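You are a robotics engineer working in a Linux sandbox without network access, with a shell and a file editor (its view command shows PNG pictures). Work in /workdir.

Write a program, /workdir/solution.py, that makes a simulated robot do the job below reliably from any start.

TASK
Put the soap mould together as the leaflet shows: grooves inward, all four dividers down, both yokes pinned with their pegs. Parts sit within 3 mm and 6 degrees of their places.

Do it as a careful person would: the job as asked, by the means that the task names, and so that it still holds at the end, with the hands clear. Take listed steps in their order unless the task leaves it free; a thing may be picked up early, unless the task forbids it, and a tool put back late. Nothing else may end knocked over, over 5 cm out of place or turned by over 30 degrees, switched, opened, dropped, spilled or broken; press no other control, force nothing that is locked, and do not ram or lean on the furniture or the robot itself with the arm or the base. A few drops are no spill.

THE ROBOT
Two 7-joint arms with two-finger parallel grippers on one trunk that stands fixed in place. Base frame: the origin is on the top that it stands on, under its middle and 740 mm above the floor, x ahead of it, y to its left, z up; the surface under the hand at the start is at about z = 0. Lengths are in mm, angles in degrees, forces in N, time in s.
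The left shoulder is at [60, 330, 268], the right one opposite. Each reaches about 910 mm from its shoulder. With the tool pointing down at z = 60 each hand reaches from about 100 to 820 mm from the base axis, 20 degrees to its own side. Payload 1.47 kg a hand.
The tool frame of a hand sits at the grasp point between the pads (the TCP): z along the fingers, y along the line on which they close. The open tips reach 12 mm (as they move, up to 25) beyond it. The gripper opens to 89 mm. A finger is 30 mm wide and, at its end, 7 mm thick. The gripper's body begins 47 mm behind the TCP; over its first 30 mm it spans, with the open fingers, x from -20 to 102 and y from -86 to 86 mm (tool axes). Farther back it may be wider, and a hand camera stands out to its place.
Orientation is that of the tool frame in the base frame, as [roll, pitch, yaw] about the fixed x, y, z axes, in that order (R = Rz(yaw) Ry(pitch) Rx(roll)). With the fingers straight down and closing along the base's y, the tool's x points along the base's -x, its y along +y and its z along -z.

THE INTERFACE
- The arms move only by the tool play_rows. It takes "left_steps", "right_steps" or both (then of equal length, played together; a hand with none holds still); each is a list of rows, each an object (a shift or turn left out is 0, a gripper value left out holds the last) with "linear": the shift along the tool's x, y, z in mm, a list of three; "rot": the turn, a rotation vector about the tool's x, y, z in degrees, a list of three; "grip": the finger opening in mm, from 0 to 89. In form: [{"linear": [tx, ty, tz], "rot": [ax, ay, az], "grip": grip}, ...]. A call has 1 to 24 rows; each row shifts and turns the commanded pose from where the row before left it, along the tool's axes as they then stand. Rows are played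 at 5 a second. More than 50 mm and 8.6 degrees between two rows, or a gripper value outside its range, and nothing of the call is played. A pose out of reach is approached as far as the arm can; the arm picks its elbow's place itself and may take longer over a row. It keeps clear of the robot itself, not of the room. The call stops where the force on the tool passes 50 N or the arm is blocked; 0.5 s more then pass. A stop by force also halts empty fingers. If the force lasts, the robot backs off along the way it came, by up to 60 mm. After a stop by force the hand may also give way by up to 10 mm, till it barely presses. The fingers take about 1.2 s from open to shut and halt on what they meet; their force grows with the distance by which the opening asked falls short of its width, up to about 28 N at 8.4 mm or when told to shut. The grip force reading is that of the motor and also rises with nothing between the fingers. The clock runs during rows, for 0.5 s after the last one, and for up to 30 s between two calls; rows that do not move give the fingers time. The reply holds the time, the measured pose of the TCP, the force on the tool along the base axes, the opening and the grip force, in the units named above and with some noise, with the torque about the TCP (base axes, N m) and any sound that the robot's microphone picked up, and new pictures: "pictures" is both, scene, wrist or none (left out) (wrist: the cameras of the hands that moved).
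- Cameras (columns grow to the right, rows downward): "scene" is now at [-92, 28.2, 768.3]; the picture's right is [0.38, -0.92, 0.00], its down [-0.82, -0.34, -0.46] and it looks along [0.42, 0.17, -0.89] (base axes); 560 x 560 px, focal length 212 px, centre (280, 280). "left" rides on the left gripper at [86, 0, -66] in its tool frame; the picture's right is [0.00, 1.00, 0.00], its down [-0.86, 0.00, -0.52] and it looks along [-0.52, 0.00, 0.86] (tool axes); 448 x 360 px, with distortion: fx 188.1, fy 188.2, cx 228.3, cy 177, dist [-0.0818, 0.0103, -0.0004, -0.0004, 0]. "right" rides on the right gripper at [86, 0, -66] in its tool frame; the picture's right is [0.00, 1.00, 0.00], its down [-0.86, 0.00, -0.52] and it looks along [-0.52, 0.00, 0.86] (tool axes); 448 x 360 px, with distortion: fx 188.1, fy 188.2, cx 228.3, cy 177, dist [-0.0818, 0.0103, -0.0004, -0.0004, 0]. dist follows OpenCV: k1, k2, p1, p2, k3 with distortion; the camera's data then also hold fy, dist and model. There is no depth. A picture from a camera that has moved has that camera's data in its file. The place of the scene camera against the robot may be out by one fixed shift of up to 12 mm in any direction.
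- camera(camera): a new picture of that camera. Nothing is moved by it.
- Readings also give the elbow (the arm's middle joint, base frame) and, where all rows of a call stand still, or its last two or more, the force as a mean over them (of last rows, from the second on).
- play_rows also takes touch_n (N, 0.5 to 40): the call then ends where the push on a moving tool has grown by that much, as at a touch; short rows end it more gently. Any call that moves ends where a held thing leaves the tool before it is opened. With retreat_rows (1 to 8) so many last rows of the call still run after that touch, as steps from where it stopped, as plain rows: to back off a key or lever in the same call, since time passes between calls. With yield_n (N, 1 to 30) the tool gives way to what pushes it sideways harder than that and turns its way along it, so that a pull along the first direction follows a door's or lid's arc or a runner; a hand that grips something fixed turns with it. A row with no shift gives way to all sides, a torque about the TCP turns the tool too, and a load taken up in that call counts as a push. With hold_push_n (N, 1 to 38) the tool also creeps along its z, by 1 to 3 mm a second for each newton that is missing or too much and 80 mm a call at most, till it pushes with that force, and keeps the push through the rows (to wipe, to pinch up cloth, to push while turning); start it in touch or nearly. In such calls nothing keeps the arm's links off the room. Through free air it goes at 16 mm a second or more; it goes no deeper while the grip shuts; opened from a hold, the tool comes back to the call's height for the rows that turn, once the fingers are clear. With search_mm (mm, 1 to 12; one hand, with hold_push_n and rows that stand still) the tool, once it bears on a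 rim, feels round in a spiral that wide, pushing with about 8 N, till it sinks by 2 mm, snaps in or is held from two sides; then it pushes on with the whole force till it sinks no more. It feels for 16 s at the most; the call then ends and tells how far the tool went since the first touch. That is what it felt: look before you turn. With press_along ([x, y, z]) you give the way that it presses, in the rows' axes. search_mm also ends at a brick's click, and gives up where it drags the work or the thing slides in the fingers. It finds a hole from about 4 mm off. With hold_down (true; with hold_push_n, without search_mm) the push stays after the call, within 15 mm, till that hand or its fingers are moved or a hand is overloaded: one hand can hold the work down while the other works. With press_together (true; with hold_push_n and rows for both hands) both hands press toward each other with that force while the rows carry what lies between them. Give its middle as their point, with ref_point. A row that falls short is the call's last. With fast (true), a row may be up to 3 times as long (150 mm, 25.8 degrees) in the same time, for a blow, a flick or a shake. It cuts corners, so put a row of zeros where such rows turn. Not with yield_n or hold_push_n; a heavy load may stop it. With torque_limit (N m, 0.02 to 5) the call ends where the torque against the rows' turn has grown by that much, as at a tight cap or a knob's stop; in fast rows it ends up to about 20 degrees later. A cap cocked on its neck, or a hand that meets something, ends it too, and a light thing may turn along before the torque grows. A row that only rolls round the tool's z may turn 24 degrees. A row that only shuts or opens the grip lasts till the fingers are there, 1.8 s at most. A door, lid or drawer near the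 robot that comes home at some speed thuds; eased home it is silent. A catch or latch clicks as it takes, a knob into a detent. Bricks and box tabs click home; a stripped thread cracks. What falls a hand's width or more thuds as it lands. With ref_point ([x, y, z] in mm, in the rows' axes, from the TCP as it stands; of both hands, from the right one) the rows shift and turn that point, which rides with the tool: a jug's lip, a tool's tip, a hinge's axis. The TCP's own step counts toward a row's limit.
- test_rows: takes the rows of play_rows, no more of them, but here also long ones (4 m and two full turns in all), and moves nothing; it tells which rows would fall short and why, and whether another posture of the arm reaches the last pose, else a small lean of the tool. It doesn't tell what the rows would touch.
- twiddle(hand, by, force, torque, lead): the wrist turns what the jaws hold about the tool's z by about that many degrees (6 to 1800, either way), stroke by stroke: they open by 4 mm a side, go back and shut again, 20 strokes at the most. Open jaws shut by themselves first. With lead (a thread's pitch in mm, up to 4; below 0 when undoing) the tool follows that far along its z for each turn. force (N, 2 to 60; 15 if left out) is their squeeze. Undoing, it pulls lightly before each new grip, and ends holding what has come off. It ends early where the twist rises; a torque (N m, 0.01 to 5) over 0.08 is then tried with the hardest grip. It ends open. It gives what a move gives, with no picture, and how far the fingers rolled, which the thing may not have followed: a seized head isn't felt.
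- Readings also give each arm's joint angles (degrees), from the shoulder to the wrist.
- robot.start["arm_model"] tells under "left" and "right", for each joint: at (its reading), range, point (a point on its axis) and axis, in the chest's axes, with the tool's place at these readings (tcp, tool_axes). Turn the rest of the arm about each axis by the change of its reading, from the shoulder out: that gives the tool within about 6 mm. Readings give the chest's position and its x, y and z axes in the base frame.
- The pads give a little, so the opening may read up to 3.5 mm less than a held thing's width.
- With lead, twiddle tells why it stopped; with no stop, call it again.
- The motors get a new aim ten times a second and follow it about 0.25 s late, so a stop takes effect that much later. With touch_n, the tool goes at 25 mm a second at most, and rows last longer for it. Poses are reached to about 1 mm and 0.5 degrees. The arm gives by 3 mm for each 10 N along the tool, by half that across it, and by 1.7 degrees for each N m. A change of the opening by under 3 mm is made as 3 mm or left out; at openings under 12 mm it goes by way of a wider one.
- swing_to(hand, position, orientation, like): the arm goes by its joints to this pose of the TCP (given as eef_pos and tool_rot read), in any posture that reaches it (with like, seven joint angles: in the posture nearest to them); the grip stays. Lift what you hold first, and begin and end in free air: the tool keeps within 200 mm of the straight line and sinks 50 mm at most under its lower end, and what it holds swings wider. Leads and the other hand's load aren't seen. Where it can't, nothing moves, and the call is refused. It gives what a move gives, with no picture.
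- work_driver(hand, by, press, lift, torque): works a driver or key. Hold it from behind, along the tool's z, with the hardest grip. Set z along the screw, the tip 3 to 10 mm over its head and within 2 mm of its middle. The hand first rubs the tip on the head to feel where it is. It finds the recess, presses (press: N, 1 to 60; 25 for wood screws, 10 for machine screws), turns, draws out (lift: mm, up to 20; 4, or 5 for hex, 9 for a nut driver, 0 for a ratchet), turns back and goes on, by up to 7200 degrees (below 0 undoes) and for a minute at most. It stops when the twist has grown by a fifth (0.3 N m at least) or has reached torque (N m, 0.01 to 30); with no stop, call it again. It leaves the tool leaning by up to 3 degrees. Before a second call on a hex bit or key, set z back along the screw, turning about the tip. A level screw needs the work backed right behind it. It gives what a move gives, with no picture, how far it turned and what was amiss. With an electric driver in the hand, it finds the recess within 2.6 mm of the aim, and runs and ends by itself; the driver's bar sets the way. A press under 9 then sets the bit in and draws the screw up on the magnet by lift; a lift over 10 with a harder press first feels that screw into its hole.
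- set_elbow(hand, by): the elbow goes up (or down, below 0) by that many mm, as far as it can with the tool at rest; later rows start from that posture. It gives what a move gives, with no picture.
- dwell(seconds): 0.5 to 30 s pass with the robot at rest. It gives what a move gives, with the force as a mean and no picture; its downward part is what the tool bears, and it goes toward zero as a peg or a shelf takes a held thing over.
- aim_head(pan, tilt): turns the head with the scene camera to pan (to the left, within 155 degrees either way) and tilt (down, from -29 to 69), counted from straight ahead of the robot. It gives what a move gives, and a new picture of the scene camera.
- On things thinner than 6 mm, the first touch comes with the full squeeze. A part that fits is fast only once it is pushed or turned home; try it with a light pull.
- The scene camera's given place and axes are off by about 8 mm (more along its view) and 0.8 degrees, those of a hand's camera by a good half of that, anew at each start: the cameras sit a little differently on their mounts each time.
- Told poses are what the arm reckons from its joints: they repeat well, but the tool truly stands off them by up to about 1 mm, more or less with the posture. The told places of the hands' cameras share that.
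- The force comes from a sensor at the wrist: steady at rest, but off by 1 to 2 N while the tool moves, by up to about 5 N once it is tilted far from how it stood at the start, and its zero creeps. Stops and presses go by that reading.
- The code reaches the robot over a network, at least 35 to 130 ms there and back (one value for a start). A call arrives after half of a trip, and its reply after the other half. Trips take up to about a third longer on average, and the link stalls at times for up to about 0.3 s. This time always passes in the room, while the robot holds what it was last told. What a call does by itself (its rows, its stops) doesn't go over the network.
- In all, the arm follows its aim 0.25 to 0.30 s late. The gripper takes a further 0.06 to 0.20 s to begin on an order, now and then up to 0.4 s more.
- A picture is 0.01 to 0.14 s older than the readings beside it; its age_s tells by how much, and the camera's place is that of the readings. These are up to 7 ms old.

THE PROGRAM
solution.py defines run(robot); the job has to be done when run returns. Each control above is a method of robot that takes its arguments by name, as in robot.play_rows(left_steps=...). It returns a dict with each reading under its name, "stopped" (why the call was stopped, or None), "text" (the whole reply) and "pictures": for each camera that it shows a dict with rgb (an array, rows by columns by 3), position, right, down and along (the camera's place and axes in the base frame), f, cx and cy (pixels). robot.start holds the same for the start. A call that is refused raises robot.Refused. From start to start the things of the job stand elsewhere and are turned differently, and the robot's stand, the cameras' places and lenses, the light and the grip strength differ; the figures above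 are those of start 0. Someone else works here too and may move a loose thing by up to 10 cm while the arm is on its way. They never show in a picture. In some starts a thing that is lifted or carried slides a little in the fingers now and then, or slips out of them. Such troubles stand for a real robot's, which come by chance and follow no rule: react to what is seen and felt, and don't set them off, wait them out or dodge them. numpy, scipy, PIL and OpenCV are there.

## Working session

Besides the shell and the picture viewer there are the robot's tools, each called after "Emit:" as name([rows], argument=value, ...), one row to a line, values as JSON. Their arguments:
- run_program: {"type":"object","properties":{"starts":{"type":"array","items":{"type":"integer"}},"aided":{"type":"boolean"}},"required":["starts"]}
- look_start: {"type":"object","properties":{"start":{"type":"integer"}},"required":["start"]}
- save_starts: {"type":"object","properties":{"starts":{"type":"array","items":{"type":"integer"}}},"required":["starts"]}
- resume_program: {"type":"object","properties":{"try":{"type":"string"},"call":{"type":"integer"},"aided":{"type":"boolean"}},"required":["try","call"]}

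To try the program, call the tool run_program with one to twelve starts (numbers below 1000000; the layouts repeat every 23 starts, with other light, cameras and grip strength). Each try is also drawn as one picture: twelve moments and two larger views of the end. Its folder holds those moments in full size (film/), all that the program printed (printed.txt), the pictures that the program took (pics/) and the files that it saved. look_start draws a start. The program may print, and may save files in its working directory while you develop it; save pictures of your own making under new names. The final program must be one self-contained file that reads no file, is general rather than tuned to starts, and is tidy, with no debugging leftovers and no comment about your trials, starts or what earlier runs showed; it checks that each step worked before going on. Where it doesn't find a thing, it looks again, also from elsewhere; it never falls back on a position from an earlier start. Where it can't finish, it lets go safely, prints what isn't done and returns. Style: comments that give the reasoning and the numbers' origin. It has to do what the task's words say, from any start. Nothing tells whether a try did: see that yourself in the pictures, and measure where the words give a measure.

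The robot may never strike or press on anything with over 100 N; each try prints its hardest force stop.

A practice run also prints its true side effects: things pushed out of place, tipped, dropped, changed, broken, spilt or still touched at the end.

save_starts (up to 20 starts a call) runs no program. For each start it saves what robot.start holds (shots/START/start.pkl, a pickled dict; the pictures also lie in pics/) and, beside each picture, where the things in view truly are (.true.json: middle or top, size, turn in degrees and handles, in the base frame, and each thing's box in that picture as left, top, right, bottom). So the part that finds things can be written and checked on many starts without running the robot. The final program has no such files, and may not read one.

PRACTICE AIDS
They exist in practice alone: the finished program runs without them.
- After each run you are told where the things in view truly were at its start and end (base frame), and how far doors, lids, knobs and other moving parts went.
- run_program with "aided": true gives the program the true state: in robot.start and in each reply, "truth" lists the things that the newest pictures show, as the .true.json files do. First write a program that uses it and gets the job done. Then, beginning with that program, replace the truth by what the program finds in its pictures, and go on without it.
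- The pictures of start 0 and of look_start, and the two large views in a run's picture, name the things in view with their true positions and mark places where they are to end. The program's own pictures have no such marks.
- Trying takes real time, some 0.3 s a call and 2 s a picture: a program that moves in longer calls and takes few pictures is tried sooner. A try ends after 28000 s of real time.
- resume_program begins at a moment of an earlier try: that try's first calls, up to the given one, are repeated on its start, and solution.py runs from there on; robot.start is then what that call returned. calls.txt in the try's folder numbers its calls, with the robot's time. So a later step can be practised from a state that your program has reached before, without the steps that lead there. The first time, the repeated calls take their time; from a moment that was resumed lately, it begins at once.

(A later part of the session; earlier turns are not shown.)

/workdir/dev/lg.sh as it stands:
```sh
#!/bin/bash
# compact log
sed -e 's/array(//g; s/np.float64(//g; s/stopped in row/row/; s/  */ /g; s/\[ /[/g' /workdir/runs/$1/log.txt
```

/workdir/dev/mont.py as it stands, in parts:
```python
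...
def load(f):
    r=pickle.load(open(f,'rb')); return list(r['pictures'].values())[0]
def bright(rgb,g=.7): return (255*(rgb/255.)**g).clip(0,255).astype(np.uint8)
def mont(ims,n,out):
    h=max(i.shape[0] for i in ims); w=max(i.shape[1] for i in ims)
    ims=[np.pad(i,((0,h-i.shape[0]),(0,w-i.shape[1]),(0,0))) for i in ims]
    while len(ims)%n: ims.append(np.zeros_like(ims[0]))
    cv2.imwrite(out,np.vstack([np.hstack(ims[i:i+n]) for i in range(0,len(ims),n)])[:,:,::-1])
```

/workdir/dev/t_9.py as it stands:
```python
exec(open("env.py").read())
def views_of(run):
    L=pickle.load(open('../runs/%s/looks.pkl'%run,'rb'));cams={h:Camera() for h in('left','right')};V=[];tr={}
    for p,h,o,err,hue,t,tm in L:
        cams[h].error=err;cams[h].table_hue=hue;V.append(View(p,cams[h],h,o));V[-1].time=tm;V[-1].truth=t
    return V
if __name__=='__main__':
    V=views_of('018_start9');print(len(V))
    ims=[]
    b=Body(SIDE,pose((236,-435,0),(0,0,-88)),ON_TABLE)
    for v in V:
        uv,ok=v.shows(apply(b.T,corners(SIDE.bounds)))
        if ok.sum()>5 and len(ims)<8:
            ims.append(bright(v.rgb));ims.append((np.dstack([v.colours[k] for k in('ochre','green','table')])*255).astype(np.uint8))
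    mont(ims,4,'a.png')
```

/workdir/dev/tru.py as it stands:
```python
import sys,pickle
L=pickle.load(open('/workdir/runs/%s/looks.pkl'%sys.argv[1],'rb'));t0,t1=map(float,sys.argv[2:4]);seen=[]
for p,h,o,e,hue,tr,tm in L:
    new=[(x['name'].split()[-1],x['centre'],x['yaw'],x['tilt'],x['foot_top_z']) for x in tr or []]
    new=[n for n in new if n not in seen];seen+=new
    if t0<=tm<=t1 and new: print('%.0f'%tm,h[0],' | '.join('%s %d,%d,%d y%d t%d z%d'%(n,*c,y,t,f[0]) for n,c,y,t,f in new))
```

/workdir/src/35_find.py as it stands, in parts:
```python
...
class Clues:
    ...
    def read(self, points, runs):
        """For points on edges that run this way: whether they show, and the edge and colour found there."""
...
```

```bash
cd /workdir/dev; python tru.py 023_start19 700 1080 | cut -c1-250; ../dev/lg.sh 023_start19 | sed -n '/^@765/,/^@1073/p' | cut -c1-150 | grep -v '^ k0'; awk '$2>780 && $2<860' ../runs/023_start19/calls.txt | tr '\n' ';'
```

```text
745 l divider 178,-80,156 y104 t1 z117
747 l divider 178,-79,129 y105 t1 z90
766 l block 203,-200,57 y-76 t5 z26 | divider 174,-80,59 y104 t0 z21
792 l divider 198,-155,158 y104 t0 z120
803 r divider 632,248,3 y-97 t90 z0
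981 r divider 189,-117,158 y-76 t0 z119
992 l divider 136,-754,361 y-170 t0 z323
1032 r divider 189,-117,157 y104 t0 z119
1035 r divider 191,-117,126 y104 t0 z87
1054 r base 183,-99,10 y105 t0 z0 | side 229,-87,45 y-75 t5 z11 | block 209,-200,57 y-76 t5 z25 | side 136,-112,45 y105 t6 z11 | block 155,1,49 y105 t0 z21 | divider 169,-43,59 y-74 t0 z21 | divider 179,-80,59 y105 t0 z21 | divider 189,-118,59 y105 t
1077 l pot 629,390,65 y-82 t0 z0
@765.6
plan divider 3.21 ('left', 'take', [366.4 , -297.76, 84.61]), [0.26, 0.02, -0.97]), -176.23481109035887)) 1s
check divider holder 0.89 [-0.69 -0.25 -0.15 0. -0.01 -0.04]
grip 4.80 [0.4 0.3 0.9] [-0.63 -0.12 0.33 0.01 -0.08 -0.08]
@785.2
plan divider 0.76 ('left', 'insert', [204.38, -152.41, 100.95]), [-0.25, -0.06, -0.97]), 14.543015149185647)) 0s
 regard 0.43 [0.08 -0.12 1.49 -0.01 0.05 0.1 ]
 base 0.54 [-0.68 0.46 0.01]
TROUBLE the mould does not show where it was
@791.9
find mould base 0.47 [187.36 -97.5 0.92] -75.50 [-0. 0. 1.] 4
find mould base 0.46 [187.45 -97.51 1.05] -75.46 [-0. 0. 1.] 6
@850.0
find divider 0.46 [537.94 360.54 7.68] 91.42 [-0.19 -0.04 0.98] 4
find divider 0.40 [536.45 364.53 7.68] 88.00 [-0.19 -0.04 0.98] 6
find divider 0.69 [635.62 285.87 1.01] -7.11 [0.03 1. 0.02] 10
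@947.4
plan divider 4.83 ('right', 'take', [370.73, -347.66, 81.47]), [-0., -0., -1.]), 3.674160421277633)) 1s
check divider holder 0.92 [1.43 -0.25 0.26 0.03 0.01 0.13]
grip 4.80 [-0.9 -0.4 0.7] [-0.28 -0.68 -0.35 0.14 -0.05 0.18]
@976.7
plan divider 4.51 ('right', 'insert', [191.96, -116.61, 97.63]), [0., 0., -1.]), 14.539539163060793)) 0s
 regard 0.54 [0.01 0.22 1.02 -0.04 0.02 0.19]
 base 0.58 [-0.05 0.79 0.07]
TROUBLE the mould does not show where it was
@980.8
find mould base 0.55 [186.71 -96.57 0.98] -75.46 [-0. 0. 1.] 4
find mould base 0.52 [186.66 -96.58 1.04] -75.46 [-0. 0. 1.] 6
@1017.1
plan divider 4.74 ('right', 'insert', [191.83, -115.26, 96.59]), [-0., 0., -1.]), -165.65965308508572)) 0s
 regard 0.59 [0.03 0.24 1.21 0.05 0.04 0.2 ]
 base 0.49 [1.59 -1.05 0.11]
 regard 0.57 [0.02 0.27 1.19 -0.01 0.04 0.13]
 base 0.42 [-0.17 0.06 -0.02]
 down None [-3.1 -0.5 0.2] 3.01
 push [-4.2 -1.3 1.9] 2.81
 placed divider 0.71 [19.93 2.1 20.08] [-0.09 -0.09 -0.09]
@1054.3
plan divider 70.70 ('left', 'take', [631.74, 258.14, 16.32]), [0.03, -0. , -1. ]), -97.1068587581203)) 2s
check divider 0.76 [0.58 0.39 0.12 -0. 0. -0.45]
take divider row 2 (left hand): the force on the tool changed by as much as was asked; the commanded pose now lies on the row's line, as far along as 
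TROUBLE the fingers did not get hold of the divider
@1073.1
428 780.6 s play_rows;429 782.0 s play_rows;430 783.8 s play_rows;431 785.2 s play_rows;432 786.8 s play_rows;433 791.1 s swing_to;434 791.9 s play_rows;435 791.9 s camera;436 793.3 s play_rows;437 794.9 s swing_to;438 796.3 s swing_to;439 798.3 s swing_to;440 800.7 s swing_to;441 802.5 s swing_to;442 803.3 s play_rows;443 803.4 s camera;444 805.7 s swing_to;445 807.4 s swing_to;446 809.1 s swing_to;447 811.7 s swing_to;448 814.1 s swing_to;449 816.0 s swing_to;450 816.9 s play_rows;451 818.9 s play_rows;452 818.9 s camera;453 822.2 s swing_to;454 824.4 s swing_to;455 827.0 s swing_to;456 828.7 s swing_to;457 830.5 s swing_to;458 831.3 s play_rows;459 831.4 s camera;460 834.4 s swing_to;461 836.0 s swing_to;462 836.8 s play_rows;463 836.9 s camera;464 842.7 s swing_to;465 843.5 s play_rows;466 843.6 s camera;467 849.2 s swing_to;468 850.0 s play_rows;469 850.1 s camera;470 857.5 s swing_to;471 859.5 s swing_to;
```

View /workdir/runs/023_start19/film.png

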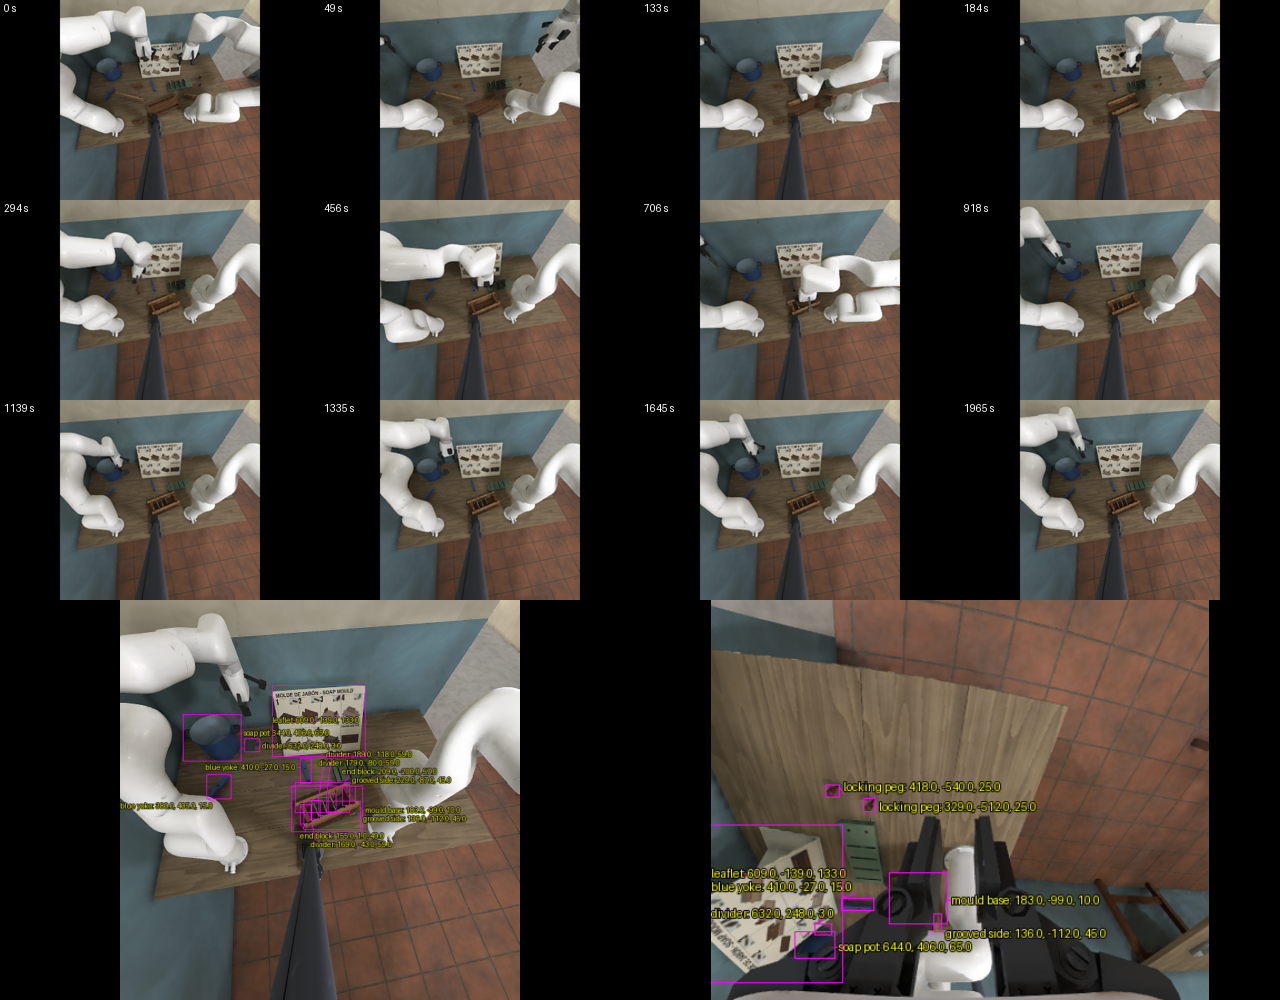

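```bash
cd /workdir/dev; python tru.py 023_start20 200 1080 | cut -c1-200; ../dev/lg.sh 023_start20 | sed -n '/^@211/,$p' | cut -c1-170 | grep -v '^ k0'; python tru.py 023_start1 0 1000 | grep -o "^[0-9]* .\|leaflet[^|]*" | grep -B1 leaflet | tr '\n' ' '; python tru.py 023_start1 670 1000 | cut -c1-200
```

```text
211 r base 337,4,10 y-117 t0 z0 | side 296,25,44 y63 t0 z11 | side 377,-16,44 y-117 t0 z11
239 r block 337,316,28 y-92 t0 z0 | block 321,269,9 y-82 t90 z0
304 r block 335,107,271 y-65 t127 z230
@211.1
plan end block 0.82 ('right', 'take', [319.06, 231.27, 57.34]), [-0., 0., -1.]), 179.45422300729473)) 0s
check end block 0.90 [1.27 -2.32 0.01 -0. -0. 0.12]
grip 18.00 [-0.1 0.3 0.4] [-0.26 0.05 -0.08 -0.01 -0.09 0.22]
TROUBLE the end block has slipped out of the fingers
@229.8
find end block 0.79 [315.33 298.05 9.02] 8.62 [-0. 1. -0.] 4
@262.5
plan end block 36.86 ('left', 'take', [319.57, 270.12, 14.95]), [-0., -0., -1.]), 98.62376465445905)) 8s
check end block 0.63 [-0.25 0.3 -0.02 0. 0. 1.34]
feel row 10 (l [0.04 0.54 -2.31 -0.2 -0.14 -0.15] 1.93
grip 84.00 [-0.1 0.8 -0.2] [-0.26 0.54 0.19 -0.12 -0.02 -0.15]
@288.1
plan end block 31.72 ('left', 'hand_over', [333.27, 113.01, 272.99]), [0.31, -0.68, -0.67]), 68.8142040900157)) 1s
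over 0.67 [-0.63 -2.03 0.57 -0.2 -0.34 -0.5 ] None k013
TROUBLE the end block was not handed over: its hole is at the other side
@306.4
plan end block inf None 1s
GIVE UP no arm can get at the end block
put [-0.22 0.24 1.23 0. -0.2 0.1 ] [0. 0.4 -0.3]
10 l leaflet 606,-106,133 y-94 t0 z0 -- 746 r leaflet 631,-104,133 y-88 t0 z0 806 r leaflet 653,-98,133 y-82 t0 z0 815 r leaflet 659,-95,136 y-79 t2 z0 820 r leaflet 656,-91,133 y-79 t0 z0 678 r side 232,-75,44 y3 t0 z11 | divider 215,-122,58 y4 t0 z20
699 r divider 352,-349,42 y-89 t0 z4
746 r leaflet 631,-104,133 y-88 t0 z0
806 r leaflet 653,-98,133 y-82 t0 z0
815 r leaflet 659,-95,136 y-79 t2 z0
820 r leaflet 656,-91,133 y-79 t0 z0
902 l divider 254,-120,158 y3 t0 z119
905 l divider 253,-119,126 y3 t0 z88
923 l side 231,-74,44 y3 t0 z11 | divider 253,-118,58 y3 t0 z20 | divider 215,-122,58 y3 t0 z20 | divider 293,-117,58 y3 t0 z20
```

View /workdir/runs/023_start20/film.png

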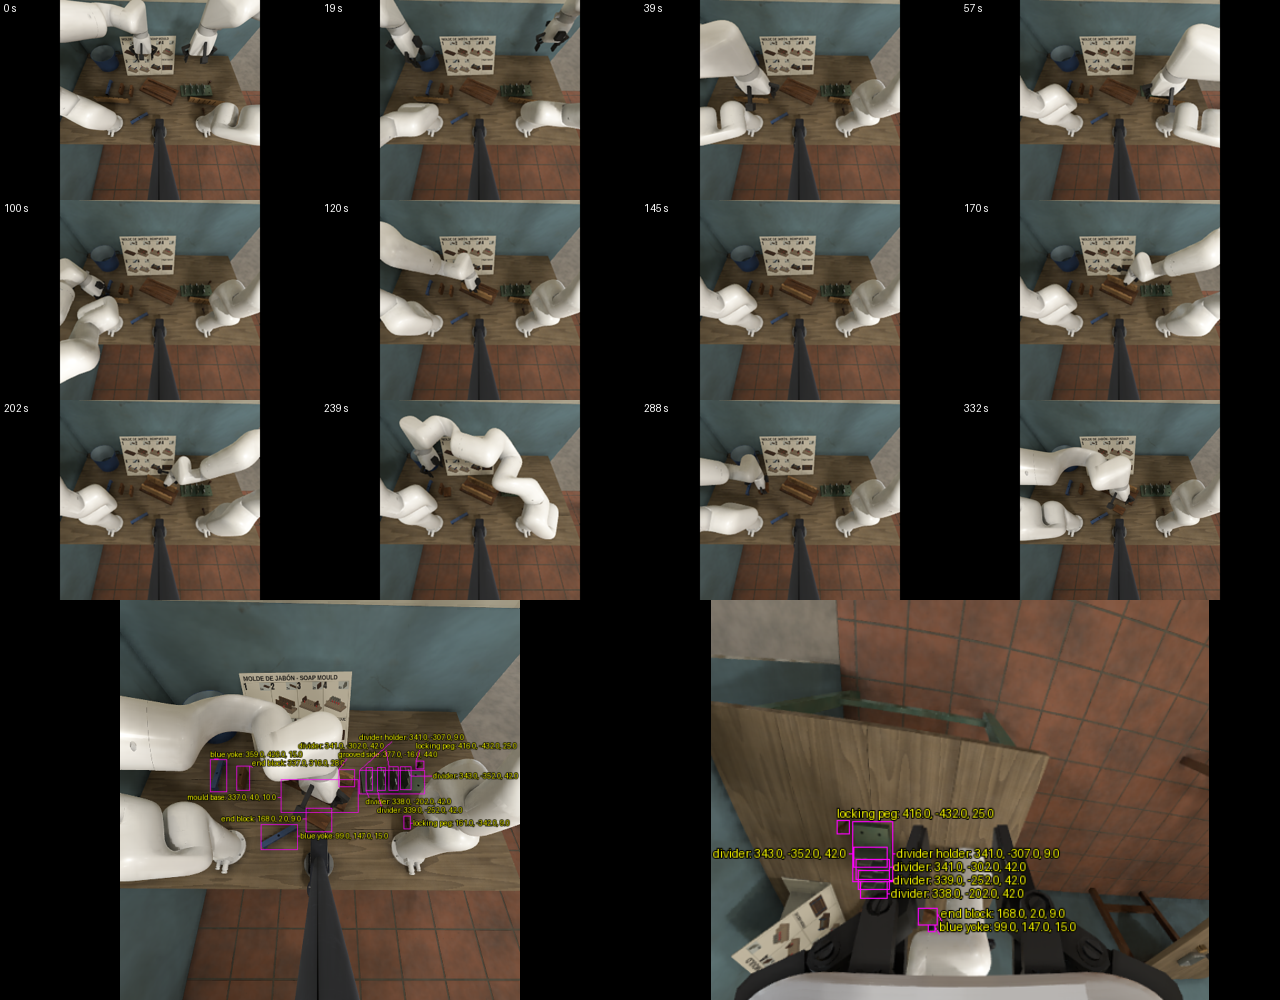

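```bash
cd /workdir/dev; cat > t_x.py <<'E'
exec(open("t_find.py").read().split("def one")[0])
import json
for s in range(23):
    T={}
    for f in glob.glob('../shots/%d/pics/*.true.json'%s):
        d=json.load(open(f)); d=d if isinstance(d,list) else d.get('things',d)
        for t in d:
            if t['name'] in('leaflet','soap pot'): T[t['name']]=t
    print(s,*['%s %s %s y%d'%(n[:4],t.get('centre',t.get('middle')),t['size'],t['yaw']) for n,t in sorted(T.items())])
V=views_of('023_start1')
ims=[bright(v.rgb) for v in V if any(t['name']=='leaflet' for t in v.truth)]
V2=views_of('023_start19')
mont([bright(v.rgb) for v in V[:8]]+[bright(v.rgb) for v in V if 690<v.time<830][:6]+[bright(v.rgb) for v in V2 if 1054<v.time<1080][:2],4,'a.png')
E
python t_x.py | sed 's/\.0//g'
```

```text
0 leaf [599, 236, 133] [420, 193, 265] y-85 soap [630, 690, 65] [281, 190, 130] y-82
1 leaf [606, -106, 133] [420, 193, 265] y-94
2 leaf [634, -77, 133] [420, 193, 265] y-95
3 leaf [619, 178, 133] [420, 193, 265] y-92 soap [630, 590, 65] [281, 190, 130] y-82
4 leaf [629, 16, 133] [420, 193, 265] y-91
5 leaf [608, 377, 133] [420, 193, 265] y-91 soap [630, 790, 65] [281, 190, 130] y-82
6 leaf [640, -78, 133] [420, 193, 265] y-90
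7 leaf [641, 180, 133] [420, 193, 265] y-91
8 leaf [645, 165, 133] [420, 193, 265] y-87 soap [630, 590, 65] [281, 190, 130] y-82
9 leaf [632, -122, 133] [420, 193, 265] y-87
10 leaf [625, -146, 133] [420, 193, 265] y-91
11 leaf [642, 124, 133] [420, 193, 265] y-93
12 leaf [638, 320, 133] [420, 193, 265] y-85
13 leaf [594, 117, 133] [420, 193, 265] y-90
14 leaf [610, 303, 133] [420, 193, 265] y-93
15 leaf [611, 209, 133] [420, 193, 265] y-92
16 leaf [611, 347, 133] [420, 193, 265] y-90
17 leaf [622, -311, 133] [420, 193, 265] y-89 soap [630, 290, 65] [281, 190, 130] y-82
18 leaf [627, 276, 133] [420, 193, 265] y-85 soap [630, 690, 65] [281, 190, 130] y-82
19 leaf [609, -139, 133] [420, 193, 265] y-93
20 leaf [601, 90, 133] [420, 193, 265] y-87
21 leaf [625, 193, 133] [420, 193, 265] y-84 soap [630, 690, 65] [281, 190, 130] y-82
22 leaf [629, 63, 133] [420, 193, 265] y-94 soap [630, 540, 65] [281, 190, 130] y-82
```

View /workdir/dev/a.png

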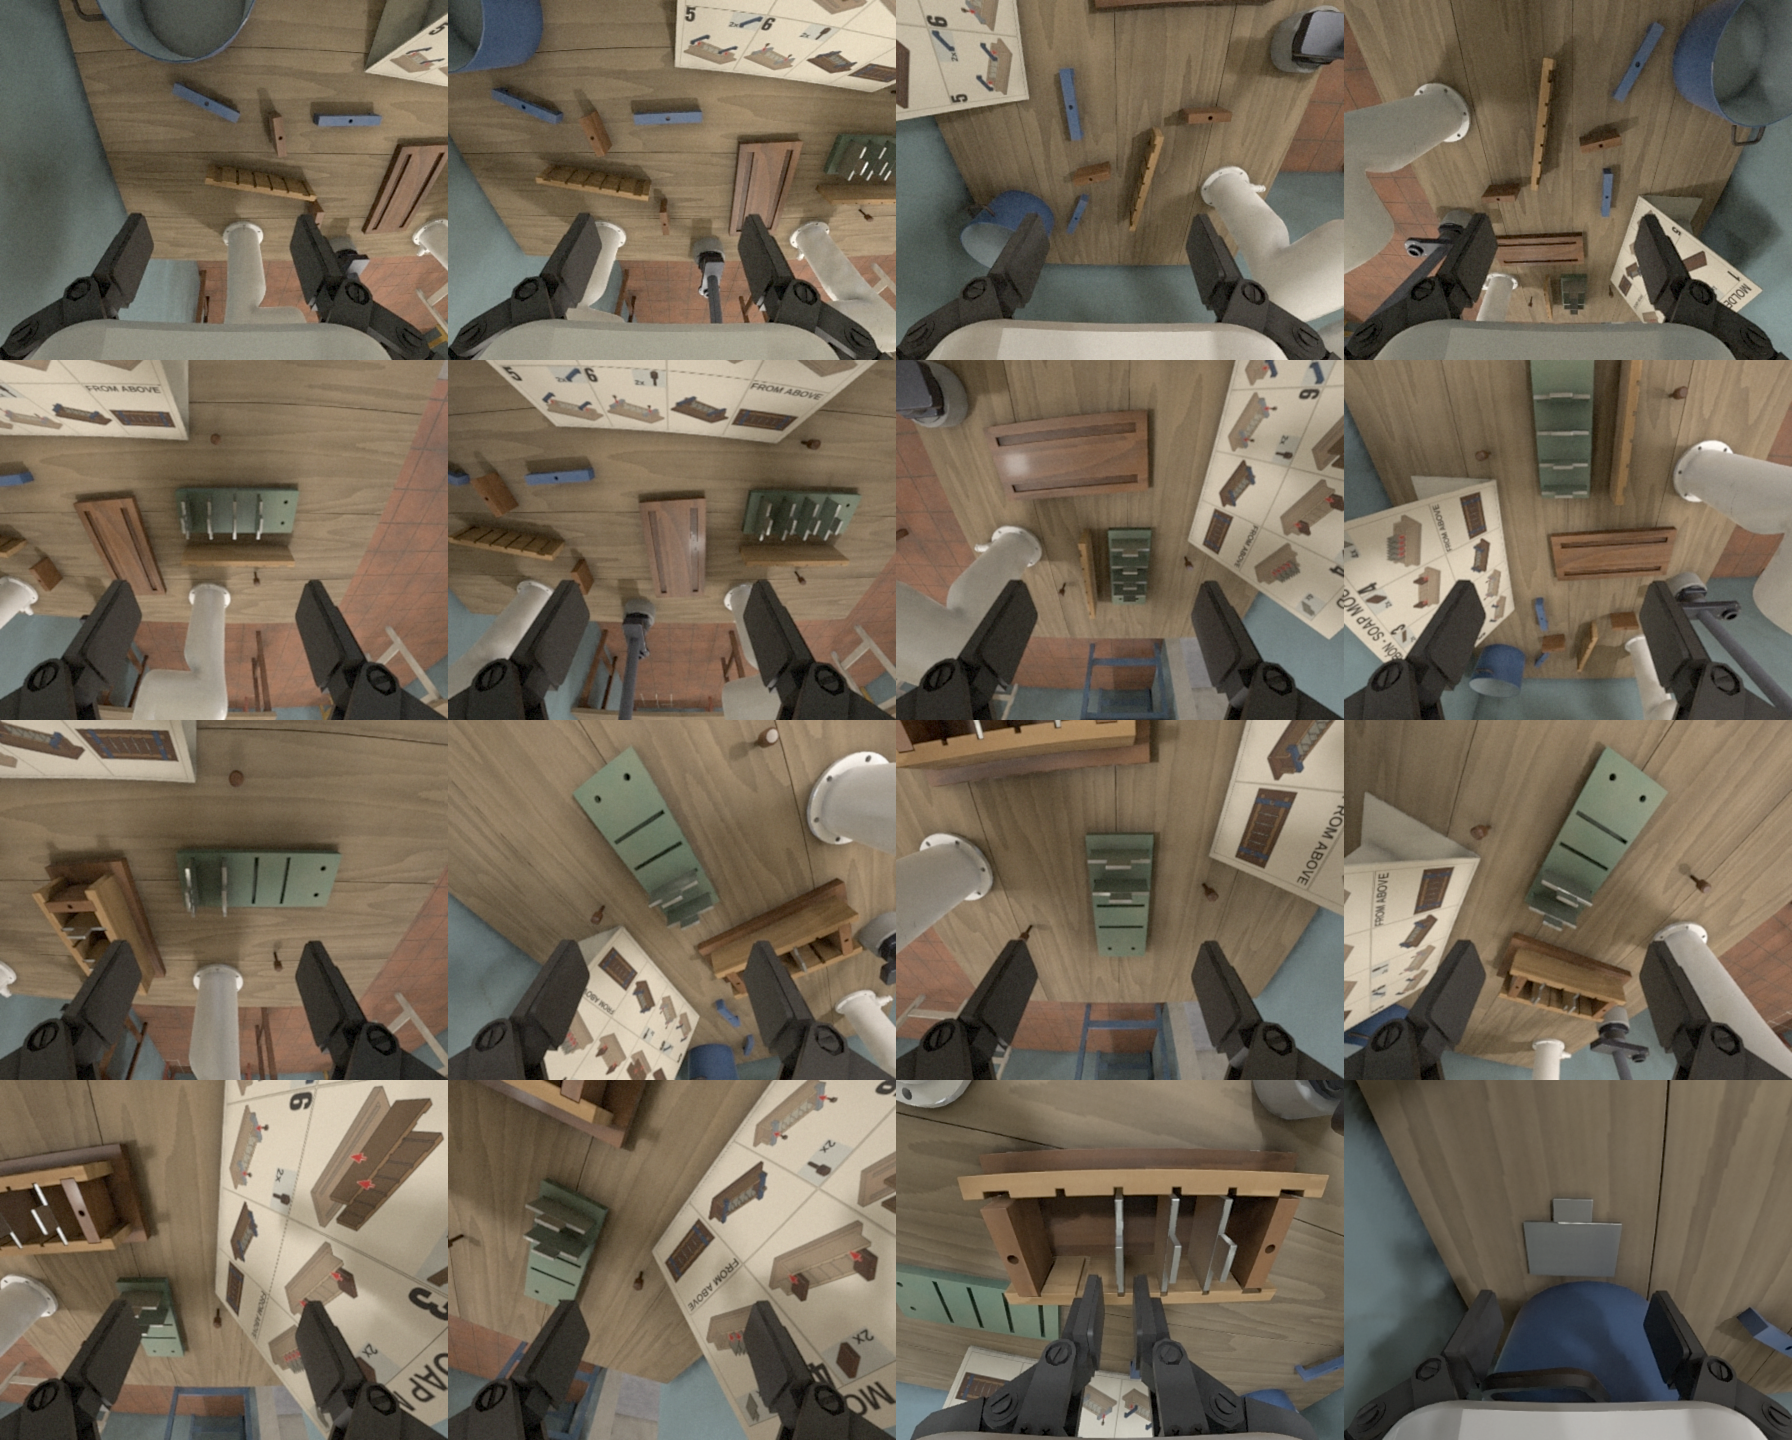

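```bash
cd /workdir && ls src dev && wc -l src/* && cat src/10_geometry.py src/15_consts.py src/20_shapes.py
```

```text
dev:
A.pkl
a.png
b.png
ba0.pkl
ba0.py
ba1.py
build.sh
c.png
cal.pkl
cam0.py
col.py
det.py
env.py
fing.py
k.py
kk.py
lay.py
lay0.png
lay1.png
lg.sh
lib0.py
lint.py
log.txt
mont.py
plan.py
plan2.py
resume.sh
sm.sh
src_v1
t_9.py
t_9b.py
t_9c.py
t_cal.py
t_cal2.py
t_clear.py
t_div.py
t_div2.py
t_drop.py
t_find.py
t_hand.py
t_hand2.py
t_pos.py
t_seat.py
t_self.py
t_survey.py
t_track.py
t_x.py
tru.py
v1.py
x_clear.py
x_drop.py
x_mast.py
x_one.py

src:
10_geometry.py
15_consts.py
20_shapes.py
30_fit.py
35_find.py
40_arm.py
50_bench.py
55_grasps.py
60_job.py
65_plan.py
70_debug.py
    98 src/10_geometry.py
    37 src/15_consts.py
   100 src/20_shapes.py
   365 src/30_fit.py
   305 src/35_find.py
   198 src/40_arm.py
   247 src/50_bench.py
   127 src/55_grasps.py
   246 src/60_job.py
   222 src/65_plan.py
    44 src/70_debug.py
  1989 total
import collections
import contextlib
import functools
import itertools

import cv2
import numpy as np
from scipy import ndimage
from scipy.spatial.distance import cdist
from scipy.spatial.transform import Rotation

# ---------------------------------------------------------------- poses
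# A pose is a 4 x 4 matrix. Lengths are in mm, angles in degrees, forces in N.


def pose(at=(0, 0, 0), turn=(0, 0, 0)):
    """The pose at a point, turned by a rotation vector."""
    T = np.eye(4)
    T[:3, :3] = cv2.Rodrigues(np.radians(turn))[0]
    T[:3, 3] = at
    return T


def shift(x=0.0, y=0.0, z=0.0):
    return pose((x, y, z))


def spin(x=0.0, y=0.0, z=0.0):
    return pose(turn=(x, y, z))


def frame(at, y, up):
    """The pose at a point with this y axis, and its z axis as near to `up` as can be."""
    x = np.cross(y, up)
    T = pose(at)
    T[:3, :3] = np.transpose([v / norm(v) for v in (x, y, np.cross(x, y))])
    return T


def inv(T):
    out = np.eye(4)
    out[:3, :3] = T[:3, :3].T
    out[:3, 3] = -T[:3, :3].T @ T[:3, 3]
    return out


def apply(T, points):
    return np.asarray(points, float) @ T[:3, :3].T + T[:3, 3]


def turn_of(R):
    return np.degrees(Rotation.from_matrix(R[:3, :3]).as_rotvec())


def offset(T, T0):
    """Shift and turn that lead from T0 to T, in the axes that both are given in."""
    return np.r_[T[:3, 3] - T0[:3, 3], turn_of(T[:3, :3] @ T0[:3, :3].T)]


def moved(T, step):
    """T shifted and turned about its own origin: the reverse of offset."""
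    out = pose(T[:3, 3] + step[:3], step[3:])
    out[:3, :3] = out[:3, :3] @ T[:3, :3]
    return out


def yaw_of(T):
    return np.degrees(np.arctan2(T[1, 0], T[0, 0]))


def wrap(angle, period=360.0):
    return (angle + period / 2) % period - period / 2


def norm(v):
    return np.linalg.norm(v, axis=-1)


def box(x, y, z):
    """An upright box as its two corners; a single number stands for -it to +it."""
    return np.array([(-r, r) if np.isscalar(r) else sorted(r) for r in (x, y, z)], float).T


def corners(b):
    return np.array(list(itertools.product(*b.T)))


def skin(b, step=15.0):
    """Points spread over a box's faces."""
    grid = np.array(list(itertools.product(
        *(np.linspace(low, high, int(np.ceil((high - low) / step)) + 1) for low, high in b.T))))
    return grid[((grid == b[0]) | (grid == b[1])).any(1)]


def box_distance(points, boxes):
    """From points to the nearest of some boxes; below zero inside one."""
    beyond = np.maximum(boxes[:, 0] - points[:, None], points[:, None] - boxes[:, 1])
    return (norm(np.maximum(beyond, 0)) + np.minimum(beyond.max(-1), 0)).min(1)


# ---------------------------------------------------------------- the robot
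# Links in the arm's plane as (out, up) at zero angles, from robot.start['arm_model'].
UPPER_ARM, FOREARM, WRIST = np.array([52.5, 293.0]), np.array([-77.5, 342.5]), np.array([76.0, 247.0])
# The hand camera in the tool frame, as told: it leans 31 degrees toward the fingers.
HAND_CAMERA = shift(86.5, 0, -66.5) @ spin(y=-31.14) @ spin(z=90)
# Likely errors, as three shifts and three turns: a camera on its mount, an arm at its told pose.
CAMERA_MOUNT = np.array([4, 4, 8, 0.35, 0.35, 0.35])
ARM_SLACK = np.array([0.35, 0.35, 0.35, 0.04, 0.04, 0.04])
EDGE_NOISE = 0.4                # pixels, on a clear edge


def tip_reach(opening):
    """How far the finger tips stand beyond the TCP: they come forward on an arc as they shut."""
    return np.interp(opening, (0, 20, 40, 60, 75, 89), (25, 24.8, 23.3, 20, 16.5, 12))


def gripper_boxes(opening):
    """The hand in the tool frame, as its camera shows it: tips, fingers, links, body."""
    tip, half = tip_reach(opening), opening / 2
    pieces = [(15, half, half + 7, tip - 17, tip), (15, half, half + 12, tip - 37, tip - 15),
              (18, half + 2, half + 22, tip - 50, tip - 35), (18, half + 2, half + 42, -50, tip - 45)]
    return np.array([box(x, (s * y0, s * y1), (z0, z1)) for x, y0, y1, z0, z1 in pieces for s in (1, -1)]
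                    + [box((-20, 45), 86, (-120, -47))])


def hand_boxes(opening):
    """The fingers, the knuckles, the body and the camera, in the tool frame."""
    rest = [box((-22, 45), min(86, opening / 2 + 48), (-80, -47)), box(40, 52, (-170, -80)),
            box((45, 104), 25, (-105, -47))]
    return np.array([*gripper_boxes(opening)[:-1], *rest])


@functools.cache
def hand_skin(opening):
    return np.concatenate([skin(b) for b in hand_boxes(opening)])


class Shape:
    """A part as boxes less cut-outs, with the edges that a camera can see on it.

    Its origin is the middle of its underside, x runs along it and y through its thickness.
    `falls` are the turns that bring it onto the other faces on which it can come to rest.
    """

    def __init__(self, name, colour, solids, cuts=(), rings=(), rods=(), falls=()):
        self.name, self.colour, self.rods = name, colour, rods
        self.bounds = np.array([np.min(solids, (0, 1)), np.max(solids, (0, 1))])
        self.size = self.bounds[1] - self.bounds[0]
        grid = [np.unique(np.array([*solids, *cuts])[:, :, k]) for k in range(3)]
        mids = np.stack(np.meshgrid(*[(g[1:] + g[:-1]) / 2 for g in grid], indexing='ij'), -1)
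        full = np.zeros(mids.shape[:3], bool)
        for blocks, value in ((solids, True), (cuts, False)):
            for b in blocks:
                full[((mids > b[0]) & (mids < b[1])).all(-1)] = value
        self.boxes = self._merge_cells(grid, full)
        self.hull = np.array(solids)
        outer = corners(self.bounds) * (np.sqrt(2), np.sqrt(2), 1) if rods else corners(self.bounds)
        self.rests = [shift(z=-apply(T, outer)[:, 2].min()) @ T for T in (np.eye(4), *falls)]
        edges = [] if rods else self._find_edges(grid, full)
        for x, y, z, radius in rings:
            a = np.linspace(0, 2 * np.pi, 13)
            # The chords' middles, where they are sampled, lie on the circle.
            r = radius / np.cos(a[1] / 2)
            rim = np.c_[x + r * np.cos(a), y + r * np.sin(a), np.full(13, z)]
            edges += list(zip(rim[:-1], rim[1:]))
        self.edges = np.array(edges)

    @staticmethod
    def _merge_cells(grid, full):
        left, boxes = full.copy(), []
        while left.any():
            lo = np.argwhere(left)[0]
            hi = lo + 1
            for k in (2, 1, 0):
                while hi[k] < full.shape[k]:
                    hi[k] += 1
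                    if not full[tuple(map(slice, lo, hi))].all():
                        hi[k] -= 1
                        break
            left[tuple(map(slice, lo, hi))] = False
            boxes.append([[g[i] for g, i in zip(grid, end)] for end in (lo, hi)])
        return np.array(boxes)

    @staticmethod
    def _find_edges(grid, full):
        """A grid line is an edge where one or three of the four cells round it are filled."""
        edges = []
        for k in range(3):
            a, b = (k + 1) % 3, (k + 2) % 3
            f = np.pad(full.transpose(k, a, b), 1).astype(int)
            odd = (f[:, 1:, 1:] + f[:, :-1, 1:] + f[:, 1:, :-1] + f[:, :-1, :-1]) % 2
            for i, j in np.argwhere(odd.any(0)):
                for run in np.flatnonzero(np.diff(odd[:, i, j])).reshape(-1, 2):
                    ends = np.zeros((2, 3))
                    ends[:, k], ends[:, a], ends[:, b] = grid[k][run], grid[a][i], grid[b][j]
                    edges.append(ends)
        return edges

    def edges_from(self, eye):
        """The edges, with the outlines of the round pieces as they show from a point."""
        edges = list(self.edges)
        for radius, z0, z1 in self.rods:
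            a = np.arctan2(eye[1], eye[0])
            half = np.arccos(radius / max(norm(eye[:2]), radius))
            for b in (a - half, a + half):
                edges.append([[radius * np.cos(b), radius * np.sin(b), z] for z in (z0, z1)])
        return np.array(edges)


# ---------------------------------------------------------------- the kit
# Sizes come from fitting these shapes to close-up pictures; the play is 0.5 to 1 mm a side.
POCKET_Y, POCKET_FLOOR, BASE_TOP, RIM = 45.5, 11.0, 20.0, 77.0
END_X, DIVIDER_X = (-104.2, 104.2), (-58.5, -19.5, 19.5, 58.5)
HOLDER_X, HOLDER_FLOOR = (-105, -55, -5, 45), 4.0
YOKE_LEGS, PEG_SHANK = 16.0, 30.0

BASE = Shape('mould base', 'red', [box(150, 72, (0, BASE_TOP))],
             [box(130.5, (y - 8.5, y + 8.5), (POCKET_FLOOR, BASE_TOP)) for y in (-POCKET_Y, POCKET_Y)])
# The grooves face -y.
SIDE = Shape('grooved side', 'ochre', [box(130, 8, (0, 66))],
             [box((x - half, x + half), (-8, -2.9), (0, 66))
              for places, half in ((END_X, 9.75), (DIVIDER_X, 3.25)) for x in places],
             falls=[spin(x=90), spin(x=-90)])
END = Shape('end block', 'red', [box(41.5, 9, (0, 56.5))], rings=[(0, 0, 56.5, 4.4)],
            falls=[spin(x=90), spin(y=90)])
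DIVIDER = Shape('divider', 'steel', [box(41.6, 2.5, (0, 56)), box(15.7, 2.5, (56, 76))], falls=[spin(x=90)])
YOKE = Shape('yoke', 'blue', [box(68, 10, (0, 30))], [box(54, 10, (0, YOKE_LEGS))], rings=[(0, 0, 30, 4.4)],
             falls=[spin(x=90), spin(x=180)])
# A round piece hides at least as much as the square box that fits inside it.
PEG = Shape('peg', 'red', [box(2.3, 2.3, (0, PEG_SHANK)), box(6.3, 6.3, (PEG_SHANK, 49))],
            rings=[(0, 0, PEG_SHANK, 9), (0, 0, 45.7, 9)], rods=[(3.3, 2, PEG_SHANK), (9, PEG_SHANK, 45.7)],
            falls=[spin(x=90), spin(x=180)])
HOLDER = Shape('divider holder', 'green', [box(130, 50, (0, 18))],
               [box((x - 3.25, x + 3.25), 42.5, (HOLDER_FLOOR, 18)) for x in HOLDER_X],
               rings=[(105, y, 18, 4.6) for y in (-25, 25)])
```

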